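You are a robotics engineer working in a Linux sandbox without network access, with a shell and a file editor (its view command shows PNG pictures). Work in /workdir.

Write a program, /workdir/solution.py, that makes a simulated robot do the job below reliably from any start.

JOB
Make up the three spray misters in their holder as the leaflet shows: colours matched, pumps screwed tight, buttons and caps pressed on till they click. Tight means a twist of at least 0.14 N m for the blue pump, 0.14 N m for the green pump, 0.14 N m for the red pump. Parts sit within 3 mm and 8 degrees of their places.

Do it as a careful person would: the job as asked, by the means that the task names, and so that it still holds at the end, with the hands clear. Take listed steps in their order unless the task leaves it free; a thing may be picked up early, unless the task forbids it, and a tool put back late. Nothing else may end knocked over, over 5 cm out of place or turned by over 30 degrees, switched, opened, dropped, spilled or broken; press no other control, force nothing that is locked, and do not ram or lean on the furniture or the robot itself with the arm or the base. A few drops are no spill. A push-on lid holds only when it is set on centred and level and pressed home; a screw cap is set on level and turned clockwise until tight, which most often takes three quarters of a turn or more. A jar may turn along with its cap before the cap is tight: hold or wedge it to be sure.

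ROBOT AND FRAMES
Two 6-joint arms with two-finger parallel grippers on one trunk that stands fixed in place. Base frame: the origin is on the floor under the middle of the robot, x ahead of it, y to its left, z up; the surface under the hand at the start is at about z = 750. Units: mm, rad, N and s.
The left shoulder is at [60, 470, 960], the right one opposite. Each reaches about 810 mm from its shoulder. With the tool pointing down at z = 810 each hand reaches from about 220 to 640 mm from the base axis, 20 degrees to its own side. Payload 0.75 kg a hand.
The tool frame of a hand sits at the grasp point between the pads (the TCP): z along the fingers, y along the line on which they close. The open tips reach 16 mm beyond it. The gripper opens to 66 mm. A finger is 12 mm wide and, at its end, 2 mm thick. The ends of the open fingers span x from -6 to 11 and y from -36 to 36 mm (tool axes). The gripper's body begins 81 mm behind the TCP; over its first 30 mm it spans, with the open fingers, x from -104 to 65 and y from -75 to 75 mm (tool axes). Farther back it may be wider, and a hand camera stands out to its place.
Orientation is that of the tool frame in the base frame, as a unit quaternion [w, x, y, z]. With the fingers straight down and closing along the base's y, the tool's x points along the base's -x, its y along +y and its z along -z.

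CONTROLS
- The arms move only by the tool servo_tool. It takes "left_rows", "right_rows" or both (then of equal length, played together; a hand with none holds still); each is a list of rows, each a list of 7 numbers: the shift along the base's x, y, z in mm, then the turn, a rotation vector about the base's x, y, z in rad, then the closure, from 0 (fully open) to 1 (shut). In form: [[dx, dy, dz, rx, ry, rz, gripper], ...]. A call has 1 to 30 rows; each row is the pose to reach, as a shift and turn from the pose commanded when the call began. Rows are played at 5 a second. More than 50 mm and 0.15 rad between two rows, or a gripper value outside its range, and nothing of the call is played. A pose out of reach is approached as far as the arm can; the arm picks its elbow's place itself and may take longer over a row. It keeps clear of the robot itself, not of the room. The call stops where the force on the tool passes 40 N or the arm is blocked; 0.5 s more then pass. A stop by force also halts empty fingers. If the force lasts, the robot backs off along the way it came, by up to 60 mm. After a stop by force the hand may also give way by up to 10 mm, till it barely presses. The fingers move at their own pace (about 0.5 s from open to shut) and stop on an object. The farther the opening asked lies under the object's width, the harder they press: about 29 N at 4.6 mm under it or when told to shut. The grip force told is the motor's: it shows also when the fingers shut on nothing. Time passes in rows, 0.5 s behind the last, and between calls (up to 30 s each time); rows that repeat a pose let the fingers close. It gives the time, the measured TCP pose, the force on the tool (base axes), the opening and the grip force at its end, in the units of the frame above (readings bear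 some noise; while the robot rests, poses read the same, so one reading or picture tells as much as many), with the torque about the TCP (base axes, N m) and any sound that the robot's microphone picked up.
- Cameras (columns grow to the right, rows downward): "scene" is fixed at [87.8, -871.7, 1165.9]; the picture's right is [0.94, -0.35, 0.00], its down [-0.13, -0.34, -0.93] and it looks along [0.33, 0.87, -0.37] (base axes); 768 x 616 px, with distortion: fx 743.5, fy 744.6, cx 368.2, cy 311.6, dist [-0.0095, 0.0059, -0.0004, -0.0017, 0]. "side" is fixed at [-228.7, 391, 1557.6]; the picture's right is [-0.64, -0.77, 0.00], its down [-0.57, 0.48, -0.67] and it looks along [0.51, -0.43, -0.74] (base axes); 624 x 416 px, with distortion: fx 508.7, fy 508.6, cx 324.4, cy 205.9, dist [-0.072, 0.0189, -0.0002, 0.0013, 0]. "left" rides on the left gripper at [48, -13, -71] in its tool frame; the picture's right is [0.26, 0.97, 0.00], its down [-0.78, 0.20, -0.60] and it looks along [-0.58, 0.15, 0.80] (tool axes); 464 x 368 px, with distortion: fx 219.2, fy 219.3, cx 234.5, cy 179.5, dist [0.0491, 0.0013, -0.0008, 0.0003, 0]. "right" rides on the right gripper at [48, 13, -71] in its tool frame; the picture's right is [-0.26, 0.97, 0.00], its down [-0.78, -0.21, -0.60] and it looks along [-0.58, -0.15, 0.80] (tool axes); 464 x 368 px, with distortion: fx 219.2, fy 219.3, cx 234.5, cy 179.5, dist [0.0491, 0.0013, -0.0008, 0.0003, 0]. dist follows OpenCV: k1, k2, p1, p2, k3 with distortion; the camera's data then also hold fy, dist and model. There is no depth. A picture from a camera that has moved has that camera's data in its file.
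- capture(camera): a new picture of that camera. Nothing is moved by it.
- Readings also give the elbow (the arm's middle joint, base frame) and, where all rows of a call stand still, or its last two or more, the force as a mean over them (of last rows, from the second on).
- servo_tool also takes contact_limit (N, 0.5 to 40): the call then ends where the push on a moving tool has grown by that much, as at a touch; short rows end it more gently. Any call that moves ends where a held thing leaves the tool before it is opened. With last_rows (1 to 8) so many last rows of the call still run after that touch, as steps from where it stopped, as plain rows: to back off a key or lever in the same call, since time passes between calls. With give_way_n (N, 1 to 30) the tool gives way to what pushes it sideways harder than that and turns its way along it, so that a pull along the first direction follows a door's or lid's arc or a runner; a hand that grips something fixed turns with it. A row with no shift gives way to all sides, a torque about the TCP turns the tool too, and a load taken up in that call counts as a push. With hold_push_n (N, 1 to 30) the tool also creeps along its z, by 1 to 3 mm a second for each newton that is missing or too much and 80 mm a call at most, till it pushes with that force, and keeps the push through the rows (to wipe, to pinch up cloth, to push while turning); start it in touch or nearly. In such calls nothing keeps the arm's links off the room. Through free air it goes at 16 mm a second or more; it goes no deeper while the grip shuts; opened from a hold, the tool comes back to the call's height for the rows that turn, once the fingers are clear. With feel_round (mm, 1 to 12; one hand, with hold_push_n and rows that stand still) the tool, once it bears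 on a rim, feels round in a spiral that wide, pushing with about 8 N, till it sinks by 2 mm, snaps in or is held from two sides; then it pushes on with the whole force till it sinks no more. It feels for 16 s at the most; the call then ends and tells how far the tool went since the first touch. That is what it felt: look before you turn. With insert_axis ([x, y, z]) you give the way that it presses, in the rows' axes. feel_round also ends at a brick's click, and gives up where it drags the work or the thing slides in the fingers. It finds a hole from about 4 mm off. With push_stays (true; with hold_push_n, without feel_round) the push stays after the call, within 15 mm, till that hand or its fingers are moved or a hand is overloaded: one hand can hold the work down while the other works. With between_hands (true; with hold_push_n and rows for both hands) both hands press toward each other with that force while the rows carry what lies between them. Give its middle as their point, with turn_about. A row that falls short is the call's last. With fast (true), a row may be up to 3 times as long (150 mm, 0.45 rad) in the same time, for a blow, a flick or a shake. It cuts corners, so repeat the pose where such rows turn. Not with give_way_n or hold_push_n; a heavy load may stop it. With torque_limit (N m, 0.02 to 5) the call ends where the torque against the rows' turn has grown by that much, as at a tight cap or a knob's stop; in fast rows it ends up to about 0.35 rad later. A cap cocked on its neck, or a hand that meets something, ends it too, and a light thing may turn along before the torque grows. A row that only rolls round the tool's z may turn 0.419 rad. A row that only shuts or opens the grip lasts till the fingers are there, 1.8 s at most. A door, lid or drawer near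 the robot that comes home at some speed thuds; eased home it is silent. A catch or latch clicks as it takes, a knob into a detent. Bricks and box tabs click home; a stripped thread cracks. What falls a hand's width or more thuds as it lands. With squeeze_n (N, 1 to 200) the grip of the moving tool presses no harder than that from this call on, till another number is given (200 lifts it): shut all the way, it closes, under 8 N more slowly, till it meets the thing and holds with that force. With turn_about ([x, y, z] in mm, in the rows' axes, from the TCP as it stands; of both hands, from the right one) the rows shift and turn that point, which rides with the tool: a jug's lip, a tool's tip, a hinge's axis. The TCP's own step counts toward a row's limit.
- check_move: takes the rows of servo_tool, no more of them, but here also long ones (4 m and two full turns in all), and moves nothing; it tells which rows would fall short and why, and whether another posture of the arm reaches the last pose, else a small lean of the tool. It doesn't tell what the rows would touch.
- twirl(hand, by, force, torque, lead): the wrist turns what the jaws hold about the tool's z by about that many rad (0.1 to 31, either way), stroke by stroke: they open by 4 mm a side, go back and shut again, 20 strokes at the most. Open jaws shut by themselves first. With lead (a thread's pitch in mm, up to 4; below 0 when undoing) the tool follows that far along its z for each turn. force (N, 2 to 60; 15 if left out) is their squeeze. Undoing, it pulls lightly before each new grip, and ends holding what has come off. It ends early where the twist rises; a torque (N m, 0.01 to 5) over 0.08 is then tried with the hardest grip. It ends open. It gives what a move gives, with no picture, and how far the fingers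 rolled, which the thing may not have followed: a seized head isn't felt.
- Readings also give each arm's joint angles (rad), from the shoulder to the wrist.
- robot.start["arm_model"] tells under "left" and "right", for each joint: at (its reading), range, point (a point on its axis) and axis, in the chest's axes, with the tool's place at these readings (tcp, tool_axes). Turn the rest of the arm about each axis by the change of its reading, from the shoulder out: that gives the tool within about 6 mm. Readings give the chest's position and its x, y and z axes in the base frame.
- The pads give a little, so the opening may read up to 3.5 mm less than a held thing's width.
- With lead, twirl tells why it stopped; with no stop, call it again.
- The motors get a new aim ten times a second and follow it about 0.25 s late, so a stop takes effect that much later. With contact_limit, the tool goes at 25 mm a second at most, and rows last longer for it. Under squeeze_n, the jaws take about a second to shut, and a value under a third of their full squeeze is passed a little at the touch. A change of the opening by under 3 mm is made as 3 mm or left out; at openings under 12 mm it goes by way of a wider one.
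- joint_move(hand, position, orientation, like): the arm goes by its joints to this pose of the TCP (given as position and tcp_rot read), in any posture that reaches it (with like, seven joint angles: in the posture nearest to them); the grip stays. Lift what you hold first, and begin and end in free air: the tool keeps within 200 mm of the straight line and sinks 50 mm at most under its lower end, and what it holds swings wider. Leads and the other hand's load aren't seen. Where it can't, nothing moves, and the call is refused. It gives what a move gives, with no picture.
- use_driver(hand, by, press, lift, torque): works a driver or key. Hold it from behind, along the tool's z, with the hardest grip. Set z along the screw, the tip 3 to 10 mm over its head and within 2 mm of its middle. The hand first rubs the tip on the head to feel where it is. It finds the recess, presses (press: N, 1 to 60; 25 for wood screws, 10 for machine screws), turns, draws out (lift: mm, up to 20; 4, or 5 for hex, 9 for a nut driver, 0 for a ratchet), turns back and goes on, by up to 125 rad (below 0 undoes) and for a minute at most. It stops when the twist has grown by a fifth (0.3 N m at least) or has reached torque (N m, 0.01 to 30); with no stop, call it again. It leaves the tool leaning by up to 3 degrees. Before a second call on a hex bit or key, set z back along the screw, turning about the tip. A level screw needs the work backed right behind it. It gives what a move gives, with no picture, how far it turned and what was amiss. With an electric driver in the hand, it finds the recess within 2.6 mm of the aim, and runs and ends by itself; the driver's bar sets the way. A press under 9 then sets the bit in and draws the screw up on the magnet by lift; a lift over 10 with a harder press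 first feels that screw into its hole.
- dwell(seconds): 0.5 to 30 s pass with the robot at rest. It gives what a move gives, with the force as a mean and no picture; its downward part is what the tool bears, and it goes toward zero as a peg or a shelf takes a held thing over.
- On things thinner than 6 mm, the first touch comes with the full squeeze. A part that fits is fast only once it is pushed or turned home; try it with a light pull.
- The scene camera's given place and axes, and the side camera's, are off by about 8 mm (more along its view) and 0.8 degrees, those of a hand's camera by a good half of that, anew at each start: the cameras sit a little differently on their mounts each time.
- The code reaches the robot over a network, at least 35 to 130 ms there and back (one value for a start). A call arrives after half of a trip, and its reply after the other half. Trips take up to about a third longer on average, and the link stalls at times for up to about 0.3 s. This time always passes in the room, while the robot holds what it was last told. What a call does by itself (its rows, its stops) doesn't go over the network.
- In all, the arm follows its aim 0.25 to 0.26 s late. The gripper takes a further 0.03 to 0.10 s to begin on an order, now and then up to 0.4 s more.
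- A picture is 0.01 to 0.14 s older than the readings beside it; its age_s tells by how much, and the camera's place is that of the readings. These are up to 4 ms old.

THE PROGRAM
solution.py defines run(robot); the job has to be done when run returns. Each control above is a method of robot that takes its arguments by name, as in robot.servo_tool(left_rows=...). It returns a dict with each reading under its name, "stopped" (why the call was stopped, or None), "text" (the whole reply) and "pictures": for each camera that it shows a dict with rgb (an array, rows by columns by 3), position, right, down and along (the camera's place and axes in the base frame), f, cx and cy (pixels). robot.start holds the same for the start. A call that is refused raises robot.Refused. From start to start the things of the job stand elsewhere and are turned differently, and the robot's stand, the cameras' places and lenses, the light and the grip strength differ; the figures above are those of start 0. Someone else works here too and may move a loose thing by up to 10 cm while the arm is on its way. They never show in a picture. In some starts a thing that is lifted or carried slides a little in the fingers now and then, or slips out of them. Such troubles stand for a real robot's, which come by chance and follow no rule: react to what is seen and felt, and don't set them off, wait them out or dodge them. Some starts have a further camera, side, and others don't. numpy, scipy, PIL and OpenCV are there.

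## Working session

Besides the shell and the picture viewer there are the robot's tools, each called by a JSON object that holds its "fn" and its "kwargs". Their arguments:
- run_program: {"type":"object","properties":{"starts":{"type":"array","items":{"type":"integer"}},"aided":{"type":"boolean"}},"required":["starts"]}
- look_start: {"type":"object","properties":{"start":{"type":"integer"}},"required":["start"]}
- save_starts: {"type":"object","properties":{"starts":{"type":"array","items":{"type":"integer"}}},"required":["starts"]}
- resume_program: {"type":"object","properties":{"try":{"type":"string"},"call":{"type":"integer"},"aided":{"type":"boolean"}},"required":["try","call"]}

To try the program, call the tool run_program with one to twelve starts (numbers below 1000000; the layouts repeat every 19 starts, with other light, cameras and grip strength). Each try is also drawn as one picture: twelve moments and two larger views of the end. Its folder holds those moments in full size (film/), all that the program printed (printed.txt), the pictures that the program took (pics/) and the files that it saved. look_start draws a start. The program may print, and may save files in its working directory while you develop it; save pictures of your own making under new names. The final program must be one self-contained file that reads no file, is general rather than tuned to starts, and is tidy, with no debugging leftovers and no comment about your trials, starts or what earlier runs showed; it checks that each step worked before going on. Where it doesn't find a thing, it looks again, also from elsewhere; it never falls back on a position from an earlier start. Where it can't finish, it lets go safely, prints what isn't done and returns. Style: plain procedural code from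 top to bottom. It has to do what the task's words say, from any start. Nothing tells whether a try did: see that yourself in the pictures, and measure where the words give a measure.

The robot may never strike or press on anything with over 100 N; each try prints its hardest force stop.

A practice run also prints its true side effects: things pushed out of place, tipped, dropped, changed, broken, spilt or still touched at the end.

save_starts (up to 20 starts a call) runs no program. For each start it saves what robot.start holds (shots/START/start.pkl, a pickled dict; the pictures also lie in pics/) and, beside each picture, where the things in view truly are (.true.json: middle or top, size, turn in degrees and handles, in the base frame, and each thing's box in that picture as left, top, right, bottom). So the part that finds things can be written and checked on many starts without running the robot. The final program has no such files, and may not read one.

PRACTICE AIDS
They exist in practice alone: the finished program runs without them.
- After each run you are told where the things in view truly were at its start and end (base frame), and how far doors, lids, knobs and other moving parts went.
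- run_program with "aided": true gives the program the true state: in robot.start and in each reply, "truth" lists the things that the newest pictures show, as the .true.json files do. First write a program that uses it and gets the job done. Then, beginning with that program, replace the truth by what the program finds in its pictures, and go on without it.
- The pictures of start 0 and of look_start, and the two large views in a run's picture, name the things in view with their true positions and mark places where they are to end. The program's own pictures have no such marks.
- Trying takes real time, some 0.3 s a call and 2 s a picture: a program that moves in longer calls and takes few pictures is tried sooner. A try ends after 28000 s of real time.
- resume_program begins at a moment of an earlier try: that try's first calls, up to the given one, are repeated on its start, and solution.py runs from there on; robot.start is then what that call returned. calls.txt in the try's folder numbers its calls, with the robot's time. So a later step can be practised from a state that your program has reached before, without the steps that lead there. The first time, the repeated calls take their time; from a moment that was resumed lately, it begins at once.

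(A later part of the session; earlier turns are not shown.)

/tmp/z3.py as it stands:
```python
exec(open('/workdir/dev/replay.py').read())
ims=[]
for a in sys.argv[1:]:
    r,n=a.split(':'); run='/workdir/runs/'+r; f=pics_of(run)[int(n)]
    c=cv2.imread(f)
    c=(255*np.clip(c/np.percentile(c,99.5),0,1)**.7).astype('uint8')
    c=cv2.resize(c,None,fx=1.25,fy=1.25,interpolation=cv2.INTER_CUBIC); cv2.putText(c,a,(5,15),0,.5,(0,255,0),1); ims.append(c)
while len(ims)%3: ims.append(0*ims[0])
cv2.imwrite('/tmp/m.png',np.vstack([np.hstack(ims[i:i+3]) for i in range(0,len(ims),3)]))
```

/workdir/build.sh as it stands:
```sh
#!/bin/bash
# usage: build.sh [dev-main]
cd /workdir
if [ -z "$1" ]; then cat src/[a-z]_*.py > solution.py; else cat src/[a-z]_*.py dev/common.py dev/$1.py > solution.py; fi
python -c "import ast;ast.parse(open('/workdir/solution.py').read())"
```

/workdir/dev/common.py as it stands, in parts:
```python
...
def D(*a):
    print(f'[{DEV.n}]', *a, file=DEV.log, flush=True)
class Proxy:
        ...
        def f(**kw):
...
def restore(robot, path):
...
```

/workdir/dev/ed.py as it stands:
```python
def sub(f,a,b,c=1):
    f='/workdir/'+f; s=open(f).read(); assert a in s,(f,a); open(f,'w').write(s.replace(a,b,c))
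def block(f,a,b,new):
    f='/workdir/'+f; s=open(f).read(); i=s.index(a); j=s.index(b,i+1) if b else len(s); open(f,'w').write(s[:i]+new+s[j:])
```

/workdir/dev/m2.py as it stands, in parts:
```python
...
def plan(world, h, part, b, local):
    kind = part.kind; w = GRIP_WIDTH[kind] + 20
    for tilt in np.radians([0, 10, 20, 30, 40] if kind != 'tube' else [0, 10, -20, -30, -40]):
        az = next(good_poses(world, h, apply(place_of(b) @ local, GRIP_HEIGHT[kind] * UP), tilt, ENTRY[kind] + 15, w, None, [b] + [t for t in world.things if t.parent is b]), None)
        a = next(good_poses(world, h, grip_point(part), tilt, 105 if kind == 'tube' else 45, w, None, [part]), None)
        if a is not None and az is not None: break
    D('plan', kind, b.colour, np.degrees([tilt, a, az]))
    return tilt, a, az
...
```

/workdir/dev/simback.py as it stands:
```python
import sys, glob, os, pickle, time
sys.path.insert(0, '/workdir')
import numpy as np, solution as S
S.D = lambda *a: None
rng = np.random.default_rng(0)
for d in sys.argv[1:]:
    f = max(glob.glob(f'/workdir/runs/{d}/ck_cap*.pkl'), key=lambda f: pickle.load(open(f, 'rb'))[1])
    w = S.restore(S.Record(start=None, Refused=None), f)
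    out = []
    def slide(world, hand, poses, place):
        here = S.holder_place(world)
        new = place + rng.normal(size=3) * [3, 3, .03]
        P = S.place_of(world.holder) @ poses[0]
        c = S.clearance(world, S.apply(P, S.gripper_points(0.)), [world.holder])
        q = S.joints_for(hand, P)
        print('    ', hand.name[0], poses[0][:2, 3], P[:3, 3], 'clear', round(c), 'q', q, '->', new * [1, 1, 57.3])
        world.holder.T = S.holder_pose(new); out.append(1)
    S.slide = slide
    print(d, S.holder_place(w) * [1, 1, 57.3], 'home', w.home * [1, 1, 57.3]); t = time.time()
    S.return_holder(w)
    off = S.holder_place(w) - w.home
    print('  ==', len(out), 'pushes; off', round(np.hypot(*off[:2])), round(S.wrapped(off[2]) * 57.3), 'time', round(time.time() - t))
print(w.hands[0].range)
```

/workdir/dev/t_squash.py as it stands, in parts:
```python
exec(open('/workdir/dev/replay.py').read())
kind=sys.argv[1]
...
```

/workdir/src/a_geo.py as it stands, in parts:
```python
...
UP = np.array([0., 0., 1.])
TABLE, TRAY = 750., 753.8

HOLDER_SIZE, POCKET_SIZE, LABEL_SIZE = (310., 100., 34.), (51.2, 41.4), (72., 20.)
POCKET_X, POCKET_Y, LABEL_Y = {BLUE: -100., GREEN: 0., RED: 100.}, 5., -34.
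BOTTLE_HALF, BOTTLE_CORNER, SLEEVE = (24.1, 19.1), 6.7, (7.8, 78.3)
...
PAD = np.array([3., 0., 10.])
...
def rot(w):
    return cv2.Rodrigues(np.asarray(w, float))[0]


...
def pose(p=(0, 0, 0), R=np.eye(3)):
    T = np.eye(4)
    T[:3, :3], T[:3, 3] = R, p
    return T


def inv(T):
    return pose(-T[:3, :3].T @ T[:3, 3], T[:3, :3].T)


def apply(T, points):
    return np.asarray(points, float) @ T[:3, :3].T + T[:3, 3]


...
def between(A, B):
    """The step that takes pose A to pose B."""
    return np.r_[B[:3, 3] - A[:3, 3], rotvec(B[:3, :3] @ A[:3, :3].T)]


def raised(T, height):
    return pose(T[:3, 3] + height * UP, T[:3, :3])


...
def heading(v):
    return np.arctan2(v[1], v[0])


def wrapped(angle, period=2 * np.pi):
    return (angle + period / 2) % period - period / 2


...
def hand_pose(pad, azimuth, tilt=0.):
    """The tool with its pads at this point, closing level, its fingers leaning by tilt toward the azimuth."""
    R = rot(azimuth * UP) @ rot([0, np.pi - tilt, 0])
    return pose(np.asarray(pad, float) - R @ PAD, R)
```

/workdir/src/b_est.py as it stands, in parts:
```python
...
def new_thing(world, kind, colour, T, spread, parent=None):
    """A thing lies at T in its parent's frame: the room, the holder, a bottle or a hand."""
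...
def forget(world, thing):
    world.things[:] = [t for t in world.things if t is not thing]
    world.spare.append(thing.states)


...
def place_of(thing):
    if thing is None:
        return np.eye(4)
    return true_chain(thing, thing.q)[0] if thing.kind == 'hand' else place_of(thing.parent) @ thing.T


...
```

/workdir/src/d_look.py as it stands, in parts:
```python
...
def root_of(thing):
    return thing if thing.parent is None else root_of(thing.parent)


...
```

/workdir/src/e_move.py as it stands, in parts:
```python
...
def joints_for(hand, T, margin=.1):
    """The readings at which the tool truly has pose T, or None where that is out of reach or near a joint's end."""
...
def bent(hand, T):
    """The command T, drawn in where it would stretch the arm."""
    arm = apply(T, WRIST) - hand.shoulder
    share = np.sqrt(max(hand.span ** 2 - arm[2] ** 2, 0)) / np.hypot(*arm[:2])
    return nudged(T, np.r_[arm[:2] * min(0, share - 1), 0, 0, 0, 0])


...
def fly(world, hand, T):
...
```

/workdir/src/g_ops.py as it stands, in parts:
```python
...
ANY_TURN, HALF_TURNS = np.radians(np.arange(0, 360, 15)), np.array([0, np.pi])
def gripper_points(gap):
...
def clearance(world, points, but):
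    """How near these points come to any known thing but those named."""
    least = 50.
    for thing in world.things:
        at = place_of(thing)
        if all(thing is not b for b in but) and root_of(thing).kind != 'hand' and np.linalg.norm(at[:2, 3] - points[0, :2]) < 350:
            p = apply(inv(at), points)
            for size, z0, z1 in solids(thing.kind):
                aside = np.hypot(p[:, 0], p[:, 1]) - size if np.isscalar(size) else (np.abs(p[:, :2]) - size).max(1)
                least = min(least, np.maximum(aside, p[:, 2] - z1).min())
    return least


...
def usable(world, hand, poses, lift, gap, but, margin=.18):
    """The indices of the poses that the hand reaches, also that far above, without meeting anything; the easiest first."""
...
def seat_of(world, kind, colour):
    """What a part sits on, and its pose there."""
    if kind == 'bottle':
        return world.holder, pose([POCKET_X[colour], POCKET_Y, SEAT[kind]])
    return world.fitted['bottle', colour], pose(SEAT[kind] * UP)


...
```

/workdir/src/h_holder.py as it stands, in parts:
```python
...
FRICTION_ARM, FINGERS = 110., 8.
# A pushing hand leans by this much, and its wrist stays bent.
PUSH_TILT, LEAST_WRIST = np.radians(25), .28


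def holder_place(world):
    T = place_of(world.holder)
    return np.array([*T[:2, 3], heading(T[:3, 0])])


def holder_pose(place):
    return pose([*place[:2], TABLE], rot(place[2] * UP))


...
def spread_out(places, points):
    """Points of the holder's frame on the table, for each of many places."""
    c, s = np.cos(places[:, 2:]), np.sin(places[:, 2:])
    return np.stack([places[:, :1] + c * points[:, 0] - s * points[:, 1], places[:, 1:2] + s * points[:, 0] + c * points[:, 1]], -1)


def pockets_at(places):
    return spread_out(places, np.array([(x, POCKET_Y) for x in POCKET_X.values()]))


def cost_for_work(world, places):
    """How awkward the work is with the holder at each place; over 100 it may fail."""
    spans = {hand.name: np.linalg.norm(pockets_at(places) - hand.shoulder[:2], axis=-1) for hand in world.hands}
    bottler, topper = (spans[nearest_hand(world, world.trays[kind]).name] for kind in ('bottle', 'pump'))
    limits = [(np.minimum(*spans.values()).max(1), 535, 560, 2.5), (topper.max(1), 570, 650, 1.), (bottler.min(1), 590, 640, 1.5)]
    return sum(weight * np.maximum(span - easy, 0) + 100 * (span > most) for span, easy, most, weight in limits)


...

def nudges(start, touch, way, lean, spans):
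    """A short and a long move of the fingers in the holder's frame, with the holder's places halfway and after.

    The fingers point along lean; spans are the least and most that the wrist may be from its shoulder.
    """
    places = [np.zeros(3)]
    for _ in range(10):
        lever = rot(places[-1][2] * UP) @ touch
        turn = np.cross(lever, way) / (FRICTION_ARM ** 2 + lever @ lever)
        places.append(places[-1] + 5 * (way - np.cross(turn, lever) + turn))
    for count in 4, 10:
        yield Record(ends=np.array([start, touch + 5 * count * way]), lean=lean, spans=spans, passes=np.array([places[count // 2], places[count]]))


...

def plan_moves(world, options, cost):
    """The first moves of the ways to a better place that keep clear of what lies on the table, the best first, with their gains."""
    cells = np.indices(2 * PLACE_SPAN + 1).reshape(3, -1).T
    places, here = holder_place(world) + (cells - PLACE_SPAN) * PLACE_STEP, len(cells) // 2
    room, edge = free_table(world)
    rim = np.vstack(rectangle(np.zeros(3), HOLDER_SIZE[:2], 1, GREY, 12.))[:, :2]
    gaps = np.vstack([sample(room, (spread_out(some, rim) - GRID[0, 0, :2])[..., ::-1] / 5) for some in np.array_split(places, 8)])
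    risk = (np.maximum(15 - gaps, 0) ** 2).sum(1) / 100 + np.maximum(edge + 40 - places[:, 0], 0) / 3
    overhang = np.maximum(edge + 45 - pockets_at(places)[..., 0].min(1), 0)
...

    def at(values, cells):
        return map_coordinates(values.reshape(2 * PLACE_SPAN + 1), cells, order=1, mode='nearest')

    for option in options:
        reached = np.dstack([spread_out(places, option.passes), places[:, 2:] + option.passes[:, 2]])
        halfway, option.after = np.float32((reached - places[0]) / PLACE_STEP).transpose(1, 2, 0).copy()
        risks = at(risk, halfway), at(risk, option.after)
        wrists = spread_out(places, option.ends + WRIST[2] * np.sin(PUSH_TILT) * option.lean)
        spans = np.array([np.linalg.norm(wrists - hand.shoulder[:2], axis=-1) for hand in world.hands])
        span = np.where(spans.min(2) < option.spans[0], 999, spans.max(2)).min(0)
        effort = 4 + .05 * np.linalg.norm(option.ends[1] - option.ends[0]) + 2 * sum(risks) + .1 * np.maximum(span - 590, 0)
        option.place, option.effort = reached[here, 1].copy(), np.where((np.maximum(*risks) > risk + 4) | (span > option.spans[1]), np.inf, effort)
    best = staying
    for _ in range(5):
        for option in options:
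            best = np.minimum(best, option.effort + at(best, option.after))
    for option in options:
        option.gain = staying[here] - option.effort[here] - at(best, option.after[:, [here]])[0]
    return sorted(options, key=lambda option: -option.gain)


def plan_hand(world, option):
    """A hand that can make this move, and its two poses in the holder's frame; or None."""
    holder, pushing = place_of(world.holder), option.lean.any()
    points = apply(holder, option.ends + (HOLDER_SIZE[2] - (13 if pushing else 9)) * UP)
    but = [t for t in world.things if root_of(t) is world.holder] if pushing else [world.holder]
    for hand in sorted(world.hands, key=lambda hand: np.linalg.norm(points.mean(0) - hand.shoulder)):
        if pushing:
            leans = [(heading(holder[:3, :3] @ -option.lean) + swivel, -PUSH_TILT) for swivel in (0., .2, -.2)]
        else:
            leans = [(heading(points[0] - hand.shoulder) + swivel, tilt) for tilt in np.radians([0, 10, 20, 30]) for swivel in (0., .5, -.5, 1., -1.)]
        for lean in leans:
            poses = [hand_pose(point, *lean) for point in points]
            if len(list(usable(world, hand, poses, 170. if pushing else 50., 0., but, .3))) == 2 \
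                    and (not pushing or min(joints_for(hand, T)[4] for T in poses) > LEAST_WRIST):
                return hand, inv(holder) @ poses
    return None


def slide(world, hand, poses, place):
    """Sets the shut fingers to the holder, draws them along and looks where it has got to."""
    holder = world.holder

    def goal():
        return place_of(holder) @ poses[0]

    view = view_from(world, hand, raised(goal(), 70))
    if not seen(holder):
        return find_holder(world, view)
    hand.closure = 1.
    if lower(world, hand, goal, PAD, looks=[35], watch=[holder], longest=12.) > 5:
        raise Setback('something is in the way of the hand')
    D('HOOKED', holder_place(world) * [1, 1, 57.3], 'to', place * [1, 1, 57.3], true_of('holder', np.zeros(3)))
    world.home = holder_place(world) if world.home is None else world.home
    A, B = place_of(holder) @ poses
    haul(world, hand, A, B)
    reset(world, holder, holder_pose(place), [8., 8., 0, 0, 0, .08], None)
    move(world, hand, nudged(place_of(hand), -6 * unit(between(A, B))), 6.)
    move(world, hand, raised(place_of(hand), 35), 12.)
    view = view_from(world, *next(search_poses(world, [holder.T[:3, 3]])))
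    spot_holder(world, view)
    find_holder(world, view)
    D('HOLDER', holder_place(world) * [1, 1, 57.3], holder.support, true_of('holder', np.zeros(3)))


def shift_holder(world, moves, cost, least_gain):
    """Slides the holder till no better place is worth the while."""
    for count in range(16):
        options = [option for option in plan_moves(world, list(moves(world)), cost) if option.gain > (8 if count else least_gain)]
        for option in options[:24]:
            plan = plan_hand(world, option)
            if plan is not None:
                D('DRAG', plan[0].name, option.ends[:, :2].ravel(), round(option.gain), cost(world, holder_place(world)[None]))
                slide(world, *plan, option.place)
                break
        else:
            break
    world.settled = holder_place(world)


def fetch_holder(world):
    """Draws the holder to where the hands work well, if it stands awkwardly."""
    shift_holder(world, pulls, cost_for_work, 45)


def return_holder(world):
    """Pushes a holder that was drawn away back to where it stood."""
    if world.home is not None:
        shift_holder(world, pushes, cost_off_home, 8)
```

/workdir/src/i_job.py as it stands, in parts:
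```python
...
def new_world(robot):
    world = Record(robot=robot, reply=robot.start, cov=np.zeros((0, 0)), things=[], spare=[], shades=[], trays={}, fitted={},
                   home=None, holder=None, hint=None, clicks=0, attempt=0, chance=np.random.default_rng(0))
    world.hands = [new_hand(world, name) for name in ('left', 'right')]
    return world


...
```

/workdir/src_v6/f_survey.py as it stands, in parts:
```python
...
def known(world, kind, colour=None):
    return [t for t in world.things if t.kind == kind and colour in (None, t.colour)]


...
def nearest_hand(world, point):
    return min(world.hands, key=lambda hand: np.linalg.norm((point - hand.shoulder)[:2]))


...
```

```bash
cd /workdir; python - <<'EOF'
import pickle,numpy as np
np.set_printoptions(precision=2,suppress=True,linewidth=200)
R=pickle.load(open('/workdir/runs/033_start66/replies.pkl','rb'))
for n,k,o in R:
    if 1343<n<1356 and 'left_position' in o: print(n,k,o['left_position'],o['left_tcp_rot'],o['left_joint angles'],o['left_elbow'])
print([o['text'] for n,k,o in R if n==1346][0])
EOF
python /tmp/z3.py 2>/dev/null; ls runs/033_start66/film | head -20
```

```text
1344 servo_tool [273.6, 434.6, 1043.7] [0.022, -0.036, 0.998, -0.043] [0.091, -0.511, 0.0, 2.11, 0.08, 1.489, 0.159] [-34.0, 478.9, 1251.1]
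1345 servo_tool [163.1, 48.6, 951.9] [0.007, 0.983, 0.024, 0.18] [1.494, 0.269, 0.0, 1.623, -0.384, 1.239, -1.475] [71.0, 333.1, 1233.1]
1346 servo_tool [159.7, 47.8, 852.3] [0.008, 0.983, 0.01, 0.183] [1.504, 0.414, 0.0, 1.768, -0.452, 0.972, -1.356] [70.9, 295.0, 1211.1]
1348 servo_tool [159.8, 47.9, 851.3] [0.008, 0.983, 0.013, 0.183] [1.504, 0.415, 0.0, 1.768, -0.452, 0.97, -1.351] [72.0, 295.0, 1210.1]
1349 servo_tool [157.4, 52.0, 889.7] [-0.002, 0.984, 0.005, 0.176] [1.504, 0.346, 0.0, 1.731, -0.403, 1.084, -1.436] [70.9, 312.9, 1221.9]
1350 servo_tool [163.1, 46.2, 853.2] [0.022, 0.979, 0.015, 0.2] [1.511, 0.407, 0.0, 1.787, -0.503, 0.946, -1.3] [70.0, 296.9, 1212.0]
1352 servo_tool [163.1, 46.6, 852.3] [0.022, 0.979, 0.015, 0.2] [1.511, 0.408, 0.0, 1.789, -0.503, 0.944, -1.3] [70.0, 295.9, 1212.0]
1353 servo_tool [162.2, 48.7, 897.2] [0.017, 0.98, 0.01, 0.2] [1.513, 0.328, 0.0, 1.744, -0.463, 1.063, -1.381] [69.1, 316.9, 1224.9]
1354 servo_tool [161.9, 43.8, 853.4] [0.028, 0.98, 0.014, 0.199] [1.513, 0.407, 0.0, 1.787, -0.503, 0.935, -1.3] [70.1, 297.0, 1211.8]
t: 1583.6
left_position: [159.7, 47.8, 852.3]
left_tcp_rot: [0.008, 0.983, 0.01, 0.183]
left_ft_force: [-0.1, -0.9, 1.8]
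left_ft_torque: [0.13, 0.04, 0.06]
left_finger_gap: 65.5
left_gripper_force: 0.0
left_joint angles: [1.504, 0.414, 0.0, 1.768, -0.452, 0.972, -1.356]
left_elbow: [70.9, 295.0, 1211.1]
left hand out of reach, approached as far as the arm can: row 4 (row 4: the arm would meet the robot's body; short by 9.0 mm and 0.0 rad)
right_position: [281.3, -435.2, 1042.5]
right_tcp_rot: [0.007, -0.01, 0.999, 0.037]
right_ft_force: [3.1, 0.5, 0.2]
right_ft_torque: [0.0, -0.09, 0.02]
right_finger_gap: 39.0
right_gripper_force: 0.1
right_joint angles: [0.091, -0.461, 0.0, 2.077, 0.073, 1.506, 0.066]
right_elbow: [-20.0, -477.3, 1255.0]
left joints allow a turn about the tool's z of: [0.175, 0.0]
chest position: [0.2, 0.0, 960.0]
chest axes: [[1.0, 0.0, 0.0], [0.0, 1.0, 0.0], [0.0, 0.0, 1.0]]
00_0s.png
01_49s.png
02_96s.png
03_159s.png
04_253s.png
05_393s.png
06_604s.png
07_747s.png
08_921s.png
09_1142s.png
10_1405s.png
11_1656s.png
```

View /workdir/runs/033_start66/film.png

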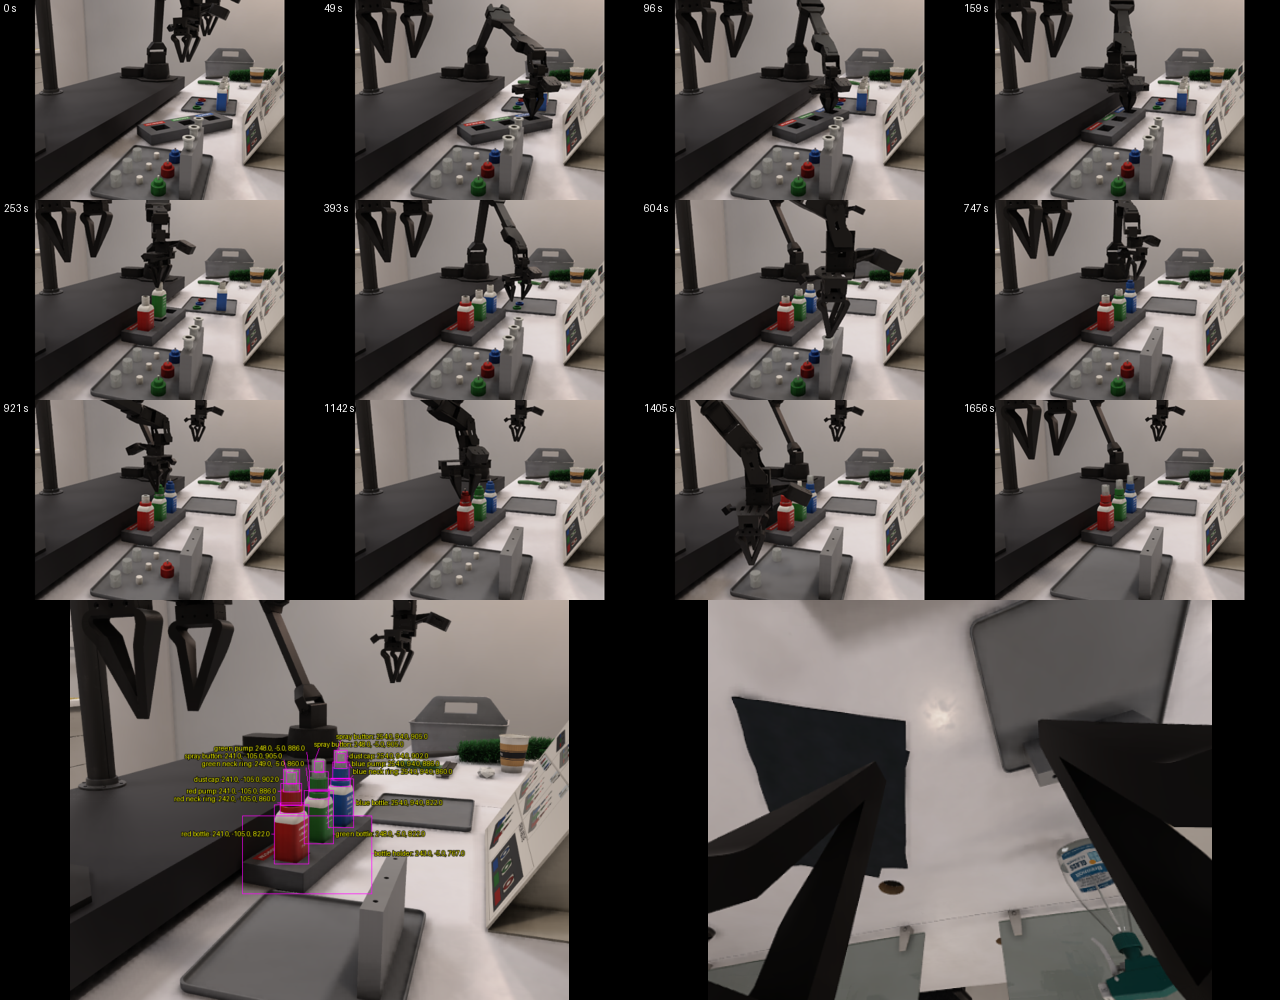

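```bash
cd /workdir; cat > dev/m23.py <<'EOF'
def main(robot):
    world = new_world(robot); hand = world.hands[0]
    fly(world, hand, hand_pose([300, 100, 960], np.pi, -.4))
    first = True
    def ok(T, closure=1.):
        nonlocal first
        poses = [raised(T, 960 - T[2, 3]), T]
        r = world.robot.check_move(left_rows=[[*map(float, between(hand.sent, P)), closure] for P in poses])
        if first: print(r['text'], [k for k in r]); first = False
        return r['text']
    def least(f, lo, hi):
        for _ in range(7):
            m = (lo + hi) / 2; t = ok(f(m))
            if 'body' in t or 'short' in t: lo = m; why = t
            else: hi = m
        return round(hi)
    print(ok(hand_pose([150, 100, 771], np.pi, -.44)))
    for y in (0, 100, 200):
        print('y', y, [(az, tilt, least(lambda x: hand_pose([x, y, 771], np.radians(az), np.radians(tilt)), 120, 380)) for az, tilt in ((180, -25), (210, -25), (240, -25), (270, -25), (180, -15), (180, 0), (270, 0))])
    print('z', [(x, least(lambda z: hand_pose([x, 100, z], np.radians(270), 0), 750, 900)) for x in (100, 140, 150, 160, 170, 180, 190)])
EOF
./build.sh m23
```

```text
(no output)
```

{"fn": "run_program", "kwargs": {"starts": [66]}}

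```text
start 66: the program ran to its end; ended at 23 s after 199 calls; force stops 0; side effects: none; picture: runs/034_start66/film.png
truly, at the start (base frame, mm): bottle holder middle [343.0, -5.0, 767.0], turned -131.0 degrees; blue bottle middle [420.0, 267.0, 814.0], turned -80.0 degrees; blue neck ring middle [317.0, 339.0, 758.0], turned -88.0 degrees; dip tube middle [426.0, -232.0, 818.0], turned -87.0 degrees; green bottle middle [414.0, 419.0, 814.0], turned -94.0 degrees; green neck ring middle [320.0, 269.0, 758.0], turned -88.0 degrees; dip tube middle [429.0, -291.0, 818.0], turned -87.0 degrees; red bottle middle [417.0, 343.0, 814.0], turned -85.0 degrees; red neck ring middle [314.0, 409.0, 758.0], turned -88.0 degrees; dip tube middle [432.0, -351.0, 818.0], turned -87.0 degrees; blue pump middle [370.0, -224.0, 772.0], turned -87.0 degrees; spray button middle [322.0, -227.0, 761.0], turned -87.0 degrees; dust cap middle [280.0, -251.0, 769.0], turned -87.0 degrees; green pump middle [378.0, -364.0, 772.0], turned -87.0 degrees; spray button middle [325.0, -287.0, 761.0], turned -87.0 degrees; dust cap middle [283.0, -311.0, 769.0], turned -87.0 degrees
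truly, at the end (base frame, mm): bottle holder middle [343.0, -5.0, 767.0], turned -131.0 degrees; blue bottle middle [420.0, 267.0, 814.0], turned -80.0 degrees; blue neck ring middle [317.0, 339.0, 758.0], turned -88.0 degrees; dip tube middle [426.0, -232.0, 818.0], turned -87.0 degrees; green bottle middle [414.0, 419.0, 814.0], turned -94.0 degrees; green neck ring middle [320.0, 269.0, 758.0], turned -88.0 degrees; dip tube middle [429.0, -291.0, 818.0], turned -87.0 degrees; red bottle middle [417.0, 343.0, 814.0], turned -85.0 degrees; red neck ring middle [314.0, 409.0, 758.0], turned -88.0 degrees; dip tube middle [432.0, -351.0, 818.0], turned -87.0 degrees; blue pump middle [370.0, -224.0, 772.0], turned -87.0 degrees; spray button middle [322.0, -227.0, 761.0], turned -87.0 degrees; dust cap middle [280.0, -251.0, 769.0], turned -87.0 degrees; green pump middle [378.0, -364.0, 772.0], turned -87.0 degrees; spray button middle [325.0, -287.0, 761.0], turned -87.0 degrees; dust cap middle [283.0, -311.0, 769.0], turned -87.0 degrees
left hand would fall short: row 2 (row 2: the arm would meet the robot's body; short by 69.0 mm and 0.0 rad; no clear posture reaches the last pose from here) ['stopped', 'text', 'left hand would fall short', 'pictures']
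left hand would fall short: row 2 (row 2: the arm would meet the robot's body; short by 69.0 mm and 0.0 rad; no clear posture reaches the last pose from here)
y 0 [(180, -25, 380), (210, -25, 380), (240, -25, 380), (270, -25, 380), (180, -15, 224), (180, 0, 205), (270, 0, 238)]
y 100 [(180, -25, 323), (210, -25, 311), (240, -25, 264), (270, -25, 238), (180, -15, 224), (180, 0, 205), (270, 0, 238)]
y 200 [(180, -25, 323), (210, -25, 311), (240, -25, 264), (270, -25, 238), (180, -15, 224), (180, 0, 205), (270, 0, 238)]
z [(100, 834), (140, 834), (150, 834), (160, 834), (170, 834), (180, 834), (190, 834)]
calls 199 real 32
```

```bash
cd /workdir; grep -h "TRUTH bottle holder" runs/0[2-3]*/log.txt | head -5; cat > /tmp/p.py <<'EOF'
import sys; sys.path.insert(0,'/workdir/dev')
from ed import *
block('src/h_holder.py','def nudges','def plan_moves','''def nudges(start, touch, way, **more):
    """A short and a long move of the fingers in the holder's frame, with the holder's places halfway and after."""
    places = [np.zeros(3)]
    for _ in range(10):
        lever = rot(places[-1][2] * UP) @ touch
        turn = np.cross(lever, way) / (FRICTION_ARM ** 2 + lever @ lever)
        places.append(places[-1] + 5 * (way - np.cross(turn, lever) + turn))
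    for count in 4, 10:
        yield Record(ends=np.array([start, touch + 5 * count * way]), passes=np.array([places[count // 2], places[count]]), **more)


def pulls(world):
    """The ways to pull the holder by an empty pocket."""
    filled = [t.T[0, 3] for t in known(world, 'bottle') if t.parent is world.holder]
    for x in POCKET_X.values():
        for angle in ANY_TURN if all(abs(x - other) > 30 for other in filled) else []:
            way, start = rot(angle * UP)[:, 0], np.array([x, POCKET_Y, 0])
            touch = start + way * ((np.divide(POCKET_SIZE, 2) - FINGERS) / np.maximum(np.abs(way[:2]), 1e-6)).min()
            yield from nudges(start, touch, way, plan=plan_pull, wrist=np.zeros(3), spans=(0, 700), least_x=0)


def pushes(world):
    """The ways to push the holder by a side."""
    for angle in ANY_TURN[::6]:
        inward, along = rot(angle * UP)[:, :2].T
        depth, width = np.abs([inward, along]) @ HOLDER_SIZE / 2
        for offset in (-140, -100, -50, 0, 50, 100, 140) if width > depth else (-32, 0, 32):
            touch = offset * along - (depth + FINGERS) * inward
            for slant in -.4, 0., .4:
                yield from nudges(touch - 10 * inward, touch, rot(slant * UP) @ inward, plan=plan_push, wrist=-65 * inward, spans=(290, 580), least_x=240)


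def plan_pull(world, option):
    """A hand that can make this pull, and its two poses; or None."""
    points = apply(place_of(world.holder), option.ends + (HOLDER_SIZE[2] - 9) * UP)
    hand = nearest_hand(world, points.mean(0))
    for tilt in np.radians([0, 10, 20, 30]):
        for swivel in 0., .5, -.5, 1., -1.:
            poses = [hand_pose(point, heading(points[0] - hand.shoulder) + swivel, tilt) for point in points]
            if len(list(usable(world, hand, poses, 50., 0., [world.holder], .3))) == 2:
                return hand, poses
    return None


def plan_push(world, option):
    """A hand that can make this push, and its two poses, leaning and turned so that they keep best clear of the misters; or None."""
    holder, outline, ways = place_of(world.holder), gripper_points(0.), []
    points = apply(holder, option.ends + (HOLDER_SIZE[2] - 12) * UP)
    undone = holder @ inv(raised(holder_pose(option.passes[1]), -TABLE)) @ inv(holder)
    for tilt in np.radians([14, 20, 26]):
        for roll in ANY_TURN:
            poses = [hand_pose(point, heading(holder[:3, :3] @ -option.wrist), tilt) @ pose(PAD, rot(roll * UP)) @ pose(-PAD) for point in points]
            ways.append((min(clearance(world, apply(T, outline), [world.holder]) for T in (poses[0], undone @ poses[1])), poses))
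    load = [t for t in world.things if root_of(t) is world.holder]
    for room, poses in sorted(ways, key=lambda way: -way[0]):
        for hand in sorted(world.hands, key=lambda hand: np.linalg.norm(points[0] - hand.shoulder)) if room > 10 else []:
            if len(list(usable(world, hand, poses, 170., 0., load, .3))) == 2 and min(joints_for(hand, T)[4] for T in poses) > LEAST_WRIST:
                D('ROOM', round(room))
                return hand, poses
    return None


''')
block('src/h_holder.py','        wrists = spread_out','    best = staying\n','''        wrists = spread_out(places, option.ends + option.wrist)
        spans = np.array([np.linalg.norm(wrists - hand.shoulder[:2], axis=-1) for hand in world.hands])
        span = np.where(spans.min(2) < option.spans[0], np.inf, spans.max(2)).min(0)
        blocked = (np.maximum(*risks) > risk + 4) | (span > option.spans[1]) | (spread_out(places, option.ends)[..., 0].min(1) < option.least_x)
        effort = 4 + .05 * np.linalg.norm(option.ends[1] - option.ends[0]) + 2 * sum(risks) + .1 * np.maximum(span - 590, 0)
        option.place, option.effort = reached[here, 1].copy(), np.where(blocked, np.inf, effort)
''')
block('src/h_holder.py','def plan_hand','def slide','')
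sub('src/h_holder.py','plan = plan_hand(world, option)','plan = option.plan(world, option)')
sub('src/h_holder.py','''    holder = world.holder

    def goal():
        return place_of(holder) @ poses[0]''','''    holder = world.holder
    poses = inv(place_of(holder)) @ poses

    def goal():
        return place_of(holder) @ poses[0]''')
sub('src/h_holder.py','# A pushing hand leans by this much, and its wrist stays bent.\nPUSH_TILT, LEAST_WRIST = np.radians(25), .28\n','# The wrist of a pushing hand stays bent by this much.\nLEAST_WRIST = .28\n')
sub('src/g_ops.py','''    """How near these points come to any known thing but those named."""
    least = 50.
''','''    """How near these points come to the robot's beam or to any known thing but those named."""
    least = min(50., np.maximum(points[:, 0] - BEAM_FRONT, points[:, 2] - BEAM_TOP).min())
''')
sub('src/a_geo.py','TABLE, TRAY = 750., 753.8\n','TABLE, TRAY = 750., 753.8\n# The beam that the arms stand on.\nBEAM_FRONT, BEAM_TOP = 176., 826.\n')
sub('dev/simback.py','P = S.place_of(world.holder) @ poses[0]','P = poses[0]; poses = S.inv(S.place_of(world.holder)) @ poses')
sub('dev/simback.py',"'clear', round(c),","'clear', round(c), ROOM[-1], 'tilt', round(np.degrees(np.arccos(-P[2, 2]))),")
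sub('dev/simback.py',"S.D = lambda *a: None","ROOM = []\nS.D = lambda *a: ROOM.append(a[1]) if a[0] == 'ROOM' else None")
EOF
python /tmp/p.py; ./build.sh full; (OMP_NUM_THREADS=1 python dev/simback.py 030_start{58,59,60,61,63,64,66,68,72} > /tmp/a.txt 2>&1 & OMP_NUM_THREADS=1 python dev/simback.py 030_start{70,75} 022_start{43,50,54,55} > /tmp/b.txt 2>&1; wait); cat /tmp/a.txt /tmp/b.txt | grep -v '^ \[' | cut -c1-140
```

```text
[219] TRUTH bottle holder [287. -27. 767.] 0 -> [306. -69. 851.] 34
[223] TRUTH bottle holder [282. -11. 867.] 42 -> [299. -50. 771.] 7
030_start58 [338.3 -23.4 122.8] home [440.5  23.4 102. ]
     l [49.2 73.2] [250.1 -21.7 781. ] clear 15 10 tilt 14 q [ 1.3  0.9  1.2 -0.2  1.2 -0.9] -> [378.4  -7.9 115.3]
     l [47.1 71.7] [293.4   4.  781.3] clear 18 18 tilt 26 q [ 1.3  0.8  1.3 -0.5  1.2  0.6] -> [406.7  13.6 104.6]
     r [-2.1 70.5] [339.   -6.2 781.9] clear 30 22 tilt 26 q [ 1.1  0.7  1.5 -0.5  0.7  2.1] -> [429.9  21.5 103.4]
  == 3 pushes; off 11 1 time 24
030_start59 [377.1 -63.3 123.3] home [421.3 -33.7 123.7]
     r [ 2.1 69.4] [317.9 -99.7 782.1] clear 21 15 tilt 20 q [ 1.   0.5  2.  -0.3  0.4 -0.1] -> [403.4 -27.5 118.9]
  == 1 pushes; off 19 -5 time 11
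030_start60 [ 367.3 -135.7   86.9] home [ 491.4 -109.4   34.4]
     r [102.1  70.5] [302.4 -29.9 781.9] clear 23 19 tilt 26 q [ 1.3  0.7  1.5 -0.6  0.9  0.9] -> [ 383.  -128.8   71.8]
     l [47.1 71.7] [329.6 -61.7 781.3] clear 27 22 tilt 26 q [ 1.2  0.9  1.2 -0.5  0.8 -0.1] -> [ 417.  -132.9   59.9]
     r [49.2 75. ] [376.8 -52.7 779.7] clear 25 22 tilt 26 q [ 1.1  0.9  1.2 -0.5  1.1 -1.5] -> [ 453.1 -139.7   48.3]
     r [-172.6  -32.8] [ 362.8 -290.4  782.4] clear 22 19 tilt 14 q [ 0.5  0.3  2.3  0.2  0.3 -0.3] -> [479.9 -98.5  46.2]
  == 4 pushes; off 16 12 time 27
030_start61 [364.1 -75.2 148.5] home [391.1 -29.6 149.9]
     r [ 2.1 69.4] [ 326.  -133.3  782.1] clear 21 14 tilt 20 q [ 0.9  0.4  2.1  0.2  0.3 -1.1] -> [378.2 -28.  142.7]
  == 1 pushes; off 13 -7 time 11
030_start63 [338.1 -70.2 -77. ] home [ 401.   -64.4 -100.5]
     r [-49.2 -73.2] [255.6 -38.7 781. ] clear 15 15 tilt 14 q [ 1.2  0.6  1.7 -0.3  0.7 -2.2] -> [378.  -70.  -85.1]
     l [-102.1  -70.5] [299.1  25.8 781.9] clear 22 22 tilt 26 q [ 1.2  0.7  1.5 -0.6  0.9  2.5] -> [383.9 -67.  -90.6]
  == 2 pushes; off 17 10 time 17
030_start64 [ 371.2 -121.4  -74.2] home [ 457.9 -118.1  -85.3]
     l [-97.9 -72.5] [274.8 -46.9 781.2] clear 17 14 tilt 14 q [ 1.2  0.9  1.1 -0.2  1.1 -0.8] -> [ 402.9 -122.5  -85.4]
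     r [ -2.1 -70.5] [ 332.5 -126.1  781.9] clear 35 29 tilt 26 q [ 1.1  0.5  1.9 -0.7  0.6  0.9] -> [ 450.8 -118.9  -84. ]
  == 2 pushes; off 7 1 time 17
030_start66 [246.2  -5.4 -93.7] home [ 345.6   -4.5 -130.7]
  == 0 pushes; off 99 37 time 6
030_start68 [346.  -70.6 -83.7] home [376.3 -65.1 -95.1]
     r [-51.5 -72.9] [267.8 -27.5 781.1] clear 16 15 tilt 14 q [ 1.2  0.6  1.6 -0.3  0.9 -1.3] -> [364.5 -69.4 -85.5]
  == 1 pushes; off 13 10 time 11
030_start72 [319.2  38.6 130. ] home [414.2  94.9 130.3]
     r [ 2.6 72.8] [261.7  -6.2 780.9] clear 13 13 tilt 20 q [ 1.3  0.6  1.7 -0.4  0.5 -1.3] -> [348.8  81.8 125.9]
     l [47.  70.4] [264.2  78.7 781.7] clear 12 11 tilt 14 q [ 1.2  0.6  1.6 -0.3  1.   0.5] -> [396.   92.  125.2]
  == 2 pushes; off 18 -5 time 18
[[-3.1  3.1]
030_start70 [ 306.9  -53.7 -106.8] home [ 479.7   92.8 -106.6]
     r [140.8  69.8] [ 333.2 -208.6  782.3] clear 32 25 tilt 26 q [ 0.6  0.6  1.8  0.4  1.  -2.7] -> [ 293.3  -21.5 -114.9]
     l [-49.2 -73.2] [247.7  54.  781. ] clear 15 15 tilt 14 q [ 1.2  0.5  1.8 -0.3  0.7 -1.8] -> [ 329.3  -29.9 -125.7]
     r [-2.1 70.5] [387.8 -69.2 781.9] clear 28 21 tilt 26 q [ 0.8  0.9  1.2  0.4  1.1 -1.2] -> [ 304.6   11.8 -122.4]
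     l [  2.1 -72.5] [242.3  48.8 781.2] clear 17 14 tilt 14 q [ 1.2  0.5  1.8 -0.3  0.6 -1.4] -> [ 347.6   -2.  -126.8]
     r [177.5   2.1] [ 242.9 -145.4  781.2] clear 17 16 tilt 14 q [ 1.1  0.3  2.2 -0.1  0.3  2.7] -> [ 370.5   37.4 -129. ]
     r [177.9  30.5] [ 282.4 -120.2  781.1] clear 16 15 tilt 14 q [ 1.1  0.4  2.1 -0.1  0.4 -2.4] -> [ 393.4   68.  -122.3]
     r [139.2 -73.2] [257.1 -10.6 781. ] clear 15 15 tilt 14 q [ 1.3  0.8  1.3 -0.3  1.  -0.9] -> [ 428.4   82.  -113.2]
     l [102.1 -70.5] [323.4  15.9 781.9] clear 37 27 tilt 26 q [ 1.2  0.7  1.6 -0.6  0.6  0.5] -> [ 471.4   92.8 -104.1]
  == 8 pushes; off 8 3 time 52
030_start75 [308.9 -13.5 -57. ] home [ 367.4    3.4 -127.4]
     r [ -2.1 -68.4] [250.4 -48.9 782.2] clear 16 14 tilt 14 q [ 1.2  0.5  1.8 -0.3  0.6  0.1] -> [342.   24.2 -62.8]
     l [-176.2   34.9] [292.6 196.9 781.5] clear 16 14 tilt 14 q [0.9 0.3 2.3 0.2 0.3 1.4] -> [357.1 -13.9 -69.7]
     l [-102.6  -71.9] [254.1  57.4 781.3] clear 13 13 tilt 14 q [ 1.3  0.6  1.7 -0.3  0.9 -2.4] -> [371.9   1.4 -83. ]
     l [-101.5  -69. ] [291.   93.7 782.3] clear 18 18 tilt 20 q [ 1.2  0.5  1.8 -0.5  0.7  2.2] -> [394.5  13.4 -95.3]
     r [140.8  67.6] [ 448.8 -133.   782.4] clear 13 13 tilt 14 q [ 0.7  0.9  1.1  0.2  1.3 -2.7] -> [386.1  10.4 -98.9]
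     r [137.1  70.7] [ 434.7 -136.   781.7] clear 15 15 tilt 20 q [ 0.7  0.9  1.1  0.2  1.4 -1.1] -> [ 374.2   -0.9 -108.6]
     r [97.9 74.3] [ 413.4 -117.3  780.1] clear 19 19 tilt 26 q [0.7 0.9 1.1 0.4 1.4 0.1] -> [ 354.4    0.3 -121.1]
  == 7 pushes; off 13 6 time 48
022_start43 [ 287.1  -63.8 -115.2] home [ 336.3  -62.7 -127.3]
     l [-49.2 -73.2] [241.8  11.9 781. ] clear 15 15 tilt 14 q [ 1.3  0.6  1.6 -0.3  0.7 -1.8] -> [ 321.8  -66.3 -123.2]
  == 1 pushes; off 15 4 time 12
022_start50 [328.5 -66.7  76.2] home [456.9  -6.9  72.2]
     r [-172.6  -32.8] [ 319.1 -242.1  782.4] clear 22 19 tilt 14 q [ 0.7  0.3  2.3  0.4  0.3 -0.8] -> [333.8 -13.9  74.1]
     r [-47.   70.4] [253.2 -39.8 781.7] clear 12 11 tilt 14 q [ 1.3  0.6  1.6 -0.3  0.9  0.2] -> [377.4  -2.9  79.3]
     l [-2.1 70.5] [307.7   8.1 781.9] clear 28 22 tilt 26 q [ 1.2  0.7  1.5 -0.6  0.8  0.6] -> [393.2  -5.5  80.1]
     l [-2.1 70.5] [323.4   4.6 781.9] clear 29 22 tilt 26 q [ 1.2  0.7  1.5 -0.6  0.8  0.6] -> [444.5 -17.7  78.9]
  == 4 pushes; off 16 7 time 30
022_start54 [ 271.3  -54.6 -105.2] home [ 354.9  -34.6 -142.4]
     l [-139.2  -73.2] [237.   98.9 781. ] clear 15 15 tilt 14 q [ 1.2  0.5  2.  -0.3  0.7 -1.6] -> [ 287.1  -52.4 -114.5]
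     l [-49.2 -73.2] [240.8  22.7 781. ] clear 15 15 tilt 14 q [ 1.2  0.6  1.7 -0.3  0.8 -1.8] -> [ 321.3  -57.9 -126.3]
     l [-102.1  -70.5] [324.9  66.1 781.9] clear 35 25 tilt 26 q [ 1.   0.5  1.9 -0.5  0.5  1.7] -> [ 349.1  -60.1 -138.2]
  == 3 pushes; off 26 4 time 23
022_start55 [312.1 -26.5 -57.8] home [ 383.8   24.8 -100.1]
     r [ -2.1 -68.4] [253.1 -61.2 782.2] clear 18 13 tilt 14 q [ 1.2  0.5  1.8 -0.2  0.6  0. ] -> [322.4 -15.7 -56.6]
     l [-177.9   30.5] [249.9 149.6 781.1] clear 16 15 tilt 14 q [ 1.1  0.3  2.2 -0.   0.3 -2.5] -> [334.6 -31.6 -56.2]
     r [-49.2 -73.2] [246.3 -31.4 781. ] clear 15 15 tilt 14 q [ 1.2  0.6  1.7 -0.2  0.6 -2.6] -> [354.9  -6.6 -66. ]
     l [-102.6  -71.9] [247.5  57.9 781.3] clear 13 13 tilt 14 q [ 1.3  0.6  1.7 -0.3  0.9 -2.3] -> [371.8  16.5 -78.6]
     l [-101.5  -69. ] [284.1 102.4 782.3] clear 17 17 tilt 20 q [ 1.2  0.5  1.9 -0.5  0.8  2.3] -> [390.   28.3 -93.5]
  == 5 pushes; off 7 7 time 34
[[-3.1  3.1]
```

```bash
cd /workdir; cat > dev/simboth.py <<'EOF'
import sys, glob, os, pickle, time
sys.path.insert(0, '/workdir')
import numpy as np, solution as S
S.D = lambda *a: None
seed = int(os.environ.get('SEED', 0))
for d in sys.argv[1:]:
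    rng = np.random.default_rng(seed)
    w = S.restore(S.Record(start=None, Refused=None), f'/workdir/runs/{d}/ck_survey.pkl')
    w.first_place = w.home = S.holder_place(w)
    out = []
    def slide(world, hand, poses, place):
        world.holder.T = S.holder_pose(place + rng.normal(size=3) * [3, 3, .03]); out.append(hand.name[0])
    S.slide = slide
    t = time.time(); c0 = S.cost_for_work(w, w.home[None])[0]
    S.fetch_holder(w); n = ''.join(out); out.clear(); mid = S.holder_place(w)
    spans = np.array([np.linalg.norm(S.pockets_at(mid[None])[0] - h.shoulder[:2], axis=-1) for h in w.hands])
    for t_ in list(w.things):
        if t_.kind in S.DRUMS: S.forget(w, t_)
    for c in S.COLOURS:
        for kind in S.STEPS:
            parent, local = S.seat_of(w, kind, c)
            w.fitted[kind, c] = S.new_thing(w, kind, c, local, np.zeros(6), parent)
    if n and not os.environ.get('NOBACK'): S.return_holder(w)
    off = S.holder_place(w) - w.home
    print(int(d.split('start')[1]) % 19, d, w.home * [1, 1, 57.3], round(c0), n, mid * [1, 1, 57.3], 'cost', round(S.cost_for_work(w, mid[None])[0]), 'near', round(spans.min(0).max()), 'right', round(spans[1].max()), '|', ''.join(out), 'off', round(np.hypot(*off[:2])), round(S.wrapped(off[2]) * 57.3), 'time', round(time.time() - t), flush=True)
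EOF
for d in runs/0[12]*_start{10,29,48,14,33,52}; do [ -f $d/ck_survey.pkl ] && echo $d; done 2>/dev/null | tail -6
python - <<'EOF'
import sys; sys.path.insert(0,'/workdir/dev')
from ed import *
sub('src/h_holder.py','''    return sum(weight * np.maximum(span - easy, 0) + 100 * (span > most) for span, easy, most, weight in limits)''','''    cramped = 2 * np.maximum(BEAM_FRONT + 110 - places[:, 0], 0)
    return cramped + sum(weight * np.maximum(span - easy, 0) + 100 * (span > most) for span, easy, most, weight in limits)''')
EOF
./build.sh full; (OMP_NUM_THREADS=1 python dev/simboth.py 030_start{57,58,59,60,61,63,64,66,68} > /tmp/a.txt 2>&1 & OMP_NUM_THREADS=1 python dev/simboth.py 030_start{70,72,75} 022_start{43,65,50,54,55} > /tmp/b.txt 2>&1; wait); cat /tmp/a.txt /tmp/b.txt
```

```text
runs/014_start10
runs/015_start10
runs/017_start14
runs/019_start33
Still running in the background as job /tmp/bash_jobs.1000/1e32c2e8887f (pid 12287).
```

```bash
cat /tmp/a.txt /tmp/b.txt
```

```text
0 030_start57 [338.9 -29.  -71.2] 23  [338.9 -29.  -71.2] cost 23 near 526 right 593 |  off 0 0 time 7
1 030_start58 [440.5  23.4 102. ] 442 lll [354.7 -29.6 128.7] cost 0 near 525 right 564 | rrr off 23 0 time 54
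2 030_start59 [421.3 -33.7 123.7] 195 r [380.  -61.8 124.8] cost 0 near 521 right 552 | r off 15 -3 time 27
3 030_start60 [ 491.4 -109.4   34.4] 903 rrrrrr [ 363.3 -141.2   85.1] cost 9 near 528 right 528 | rrll off 22 9 time 80
4 030_start61 [391.1 -29.6 149.9] 180 r [356.1 -65.3 150.7] cost 0 near 518 right 518 | r off 12 1 time 29
6 030_start63 [ 401.   -64.4 -100.5] 236 lr [323.6 -73.4 -86. ] cost 0 near 515 right 561 | rr off 16 7 time 41
7 030_start64 [ 457.9 -118.1  -85.3] 349 rr [ 359.  -129.3  -83.6] cost 0 near 529 right 529 | rr off 11 -4 time 39
9 030_start66 [ 345.6   -4.5 -130.7] 100 llrrll [295.3 -17.3 -56.5] cost 0 near 514 right 569 | rrllllrr off 14 12 time 106
11 030_start68 [376.3 -65.1 -95.1] 62 r [327.5 -74.1 -94.3] cost 0 near 526 right 569 | r off 11 6 time 26
13 030_start70 [ 479.7   92.8 -106.6] 618 llllrrr [ 298.4  -53.9 -101.5] cost 6 near 502 right 576 | lrlrlrlrrll off 20 2 time 133
15 030_start72 [414.2  94.9 130.3] 530 llr [321.7  43.3 125.2] cost 55 near 532 right 625 | rlr off 12 -2 time 55
18 030_start75 [ 367.4    3.4 -127.4] 365 lrrlll [318.3 -27.4 -53. ] cost 0 near 517 right 563 | rrlllrr off 17 5 time 102
5 022_start43 [ 336.3  -62.7 -127.3] 208 l [ 304.5  -65.7 -114.1] cost 2 near 532 right 572 | l off 10 1 time 26
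8 022_start65 [495.7  46.1  -8.1] 751 lllllrlrrlr [ 348.1 -130.   -93.4] cost 0 near 532 right 532 | rrrrrrrrl off 12 -5 time 144
12 022_start50 [456.9  -6.9  72.2] 514 rrrl [321.  -80.8  73.8] cost 0 near 535 right 564 | lrrllrrr off 9 2 time 87
16 022_start54 [ 354.9  -34.6 -142.4] 276 llr [ 297.7  -73.2 -110.8] cost 0 near 530 right 562 | rlr off 16 -4 time 51
17 022_start55 [ 383.8   24.8 -100.1] 264 lrll [325.4 -24.6 -56.7] cost 3 near 523 right 573 | rll off 11 4 time 55
```

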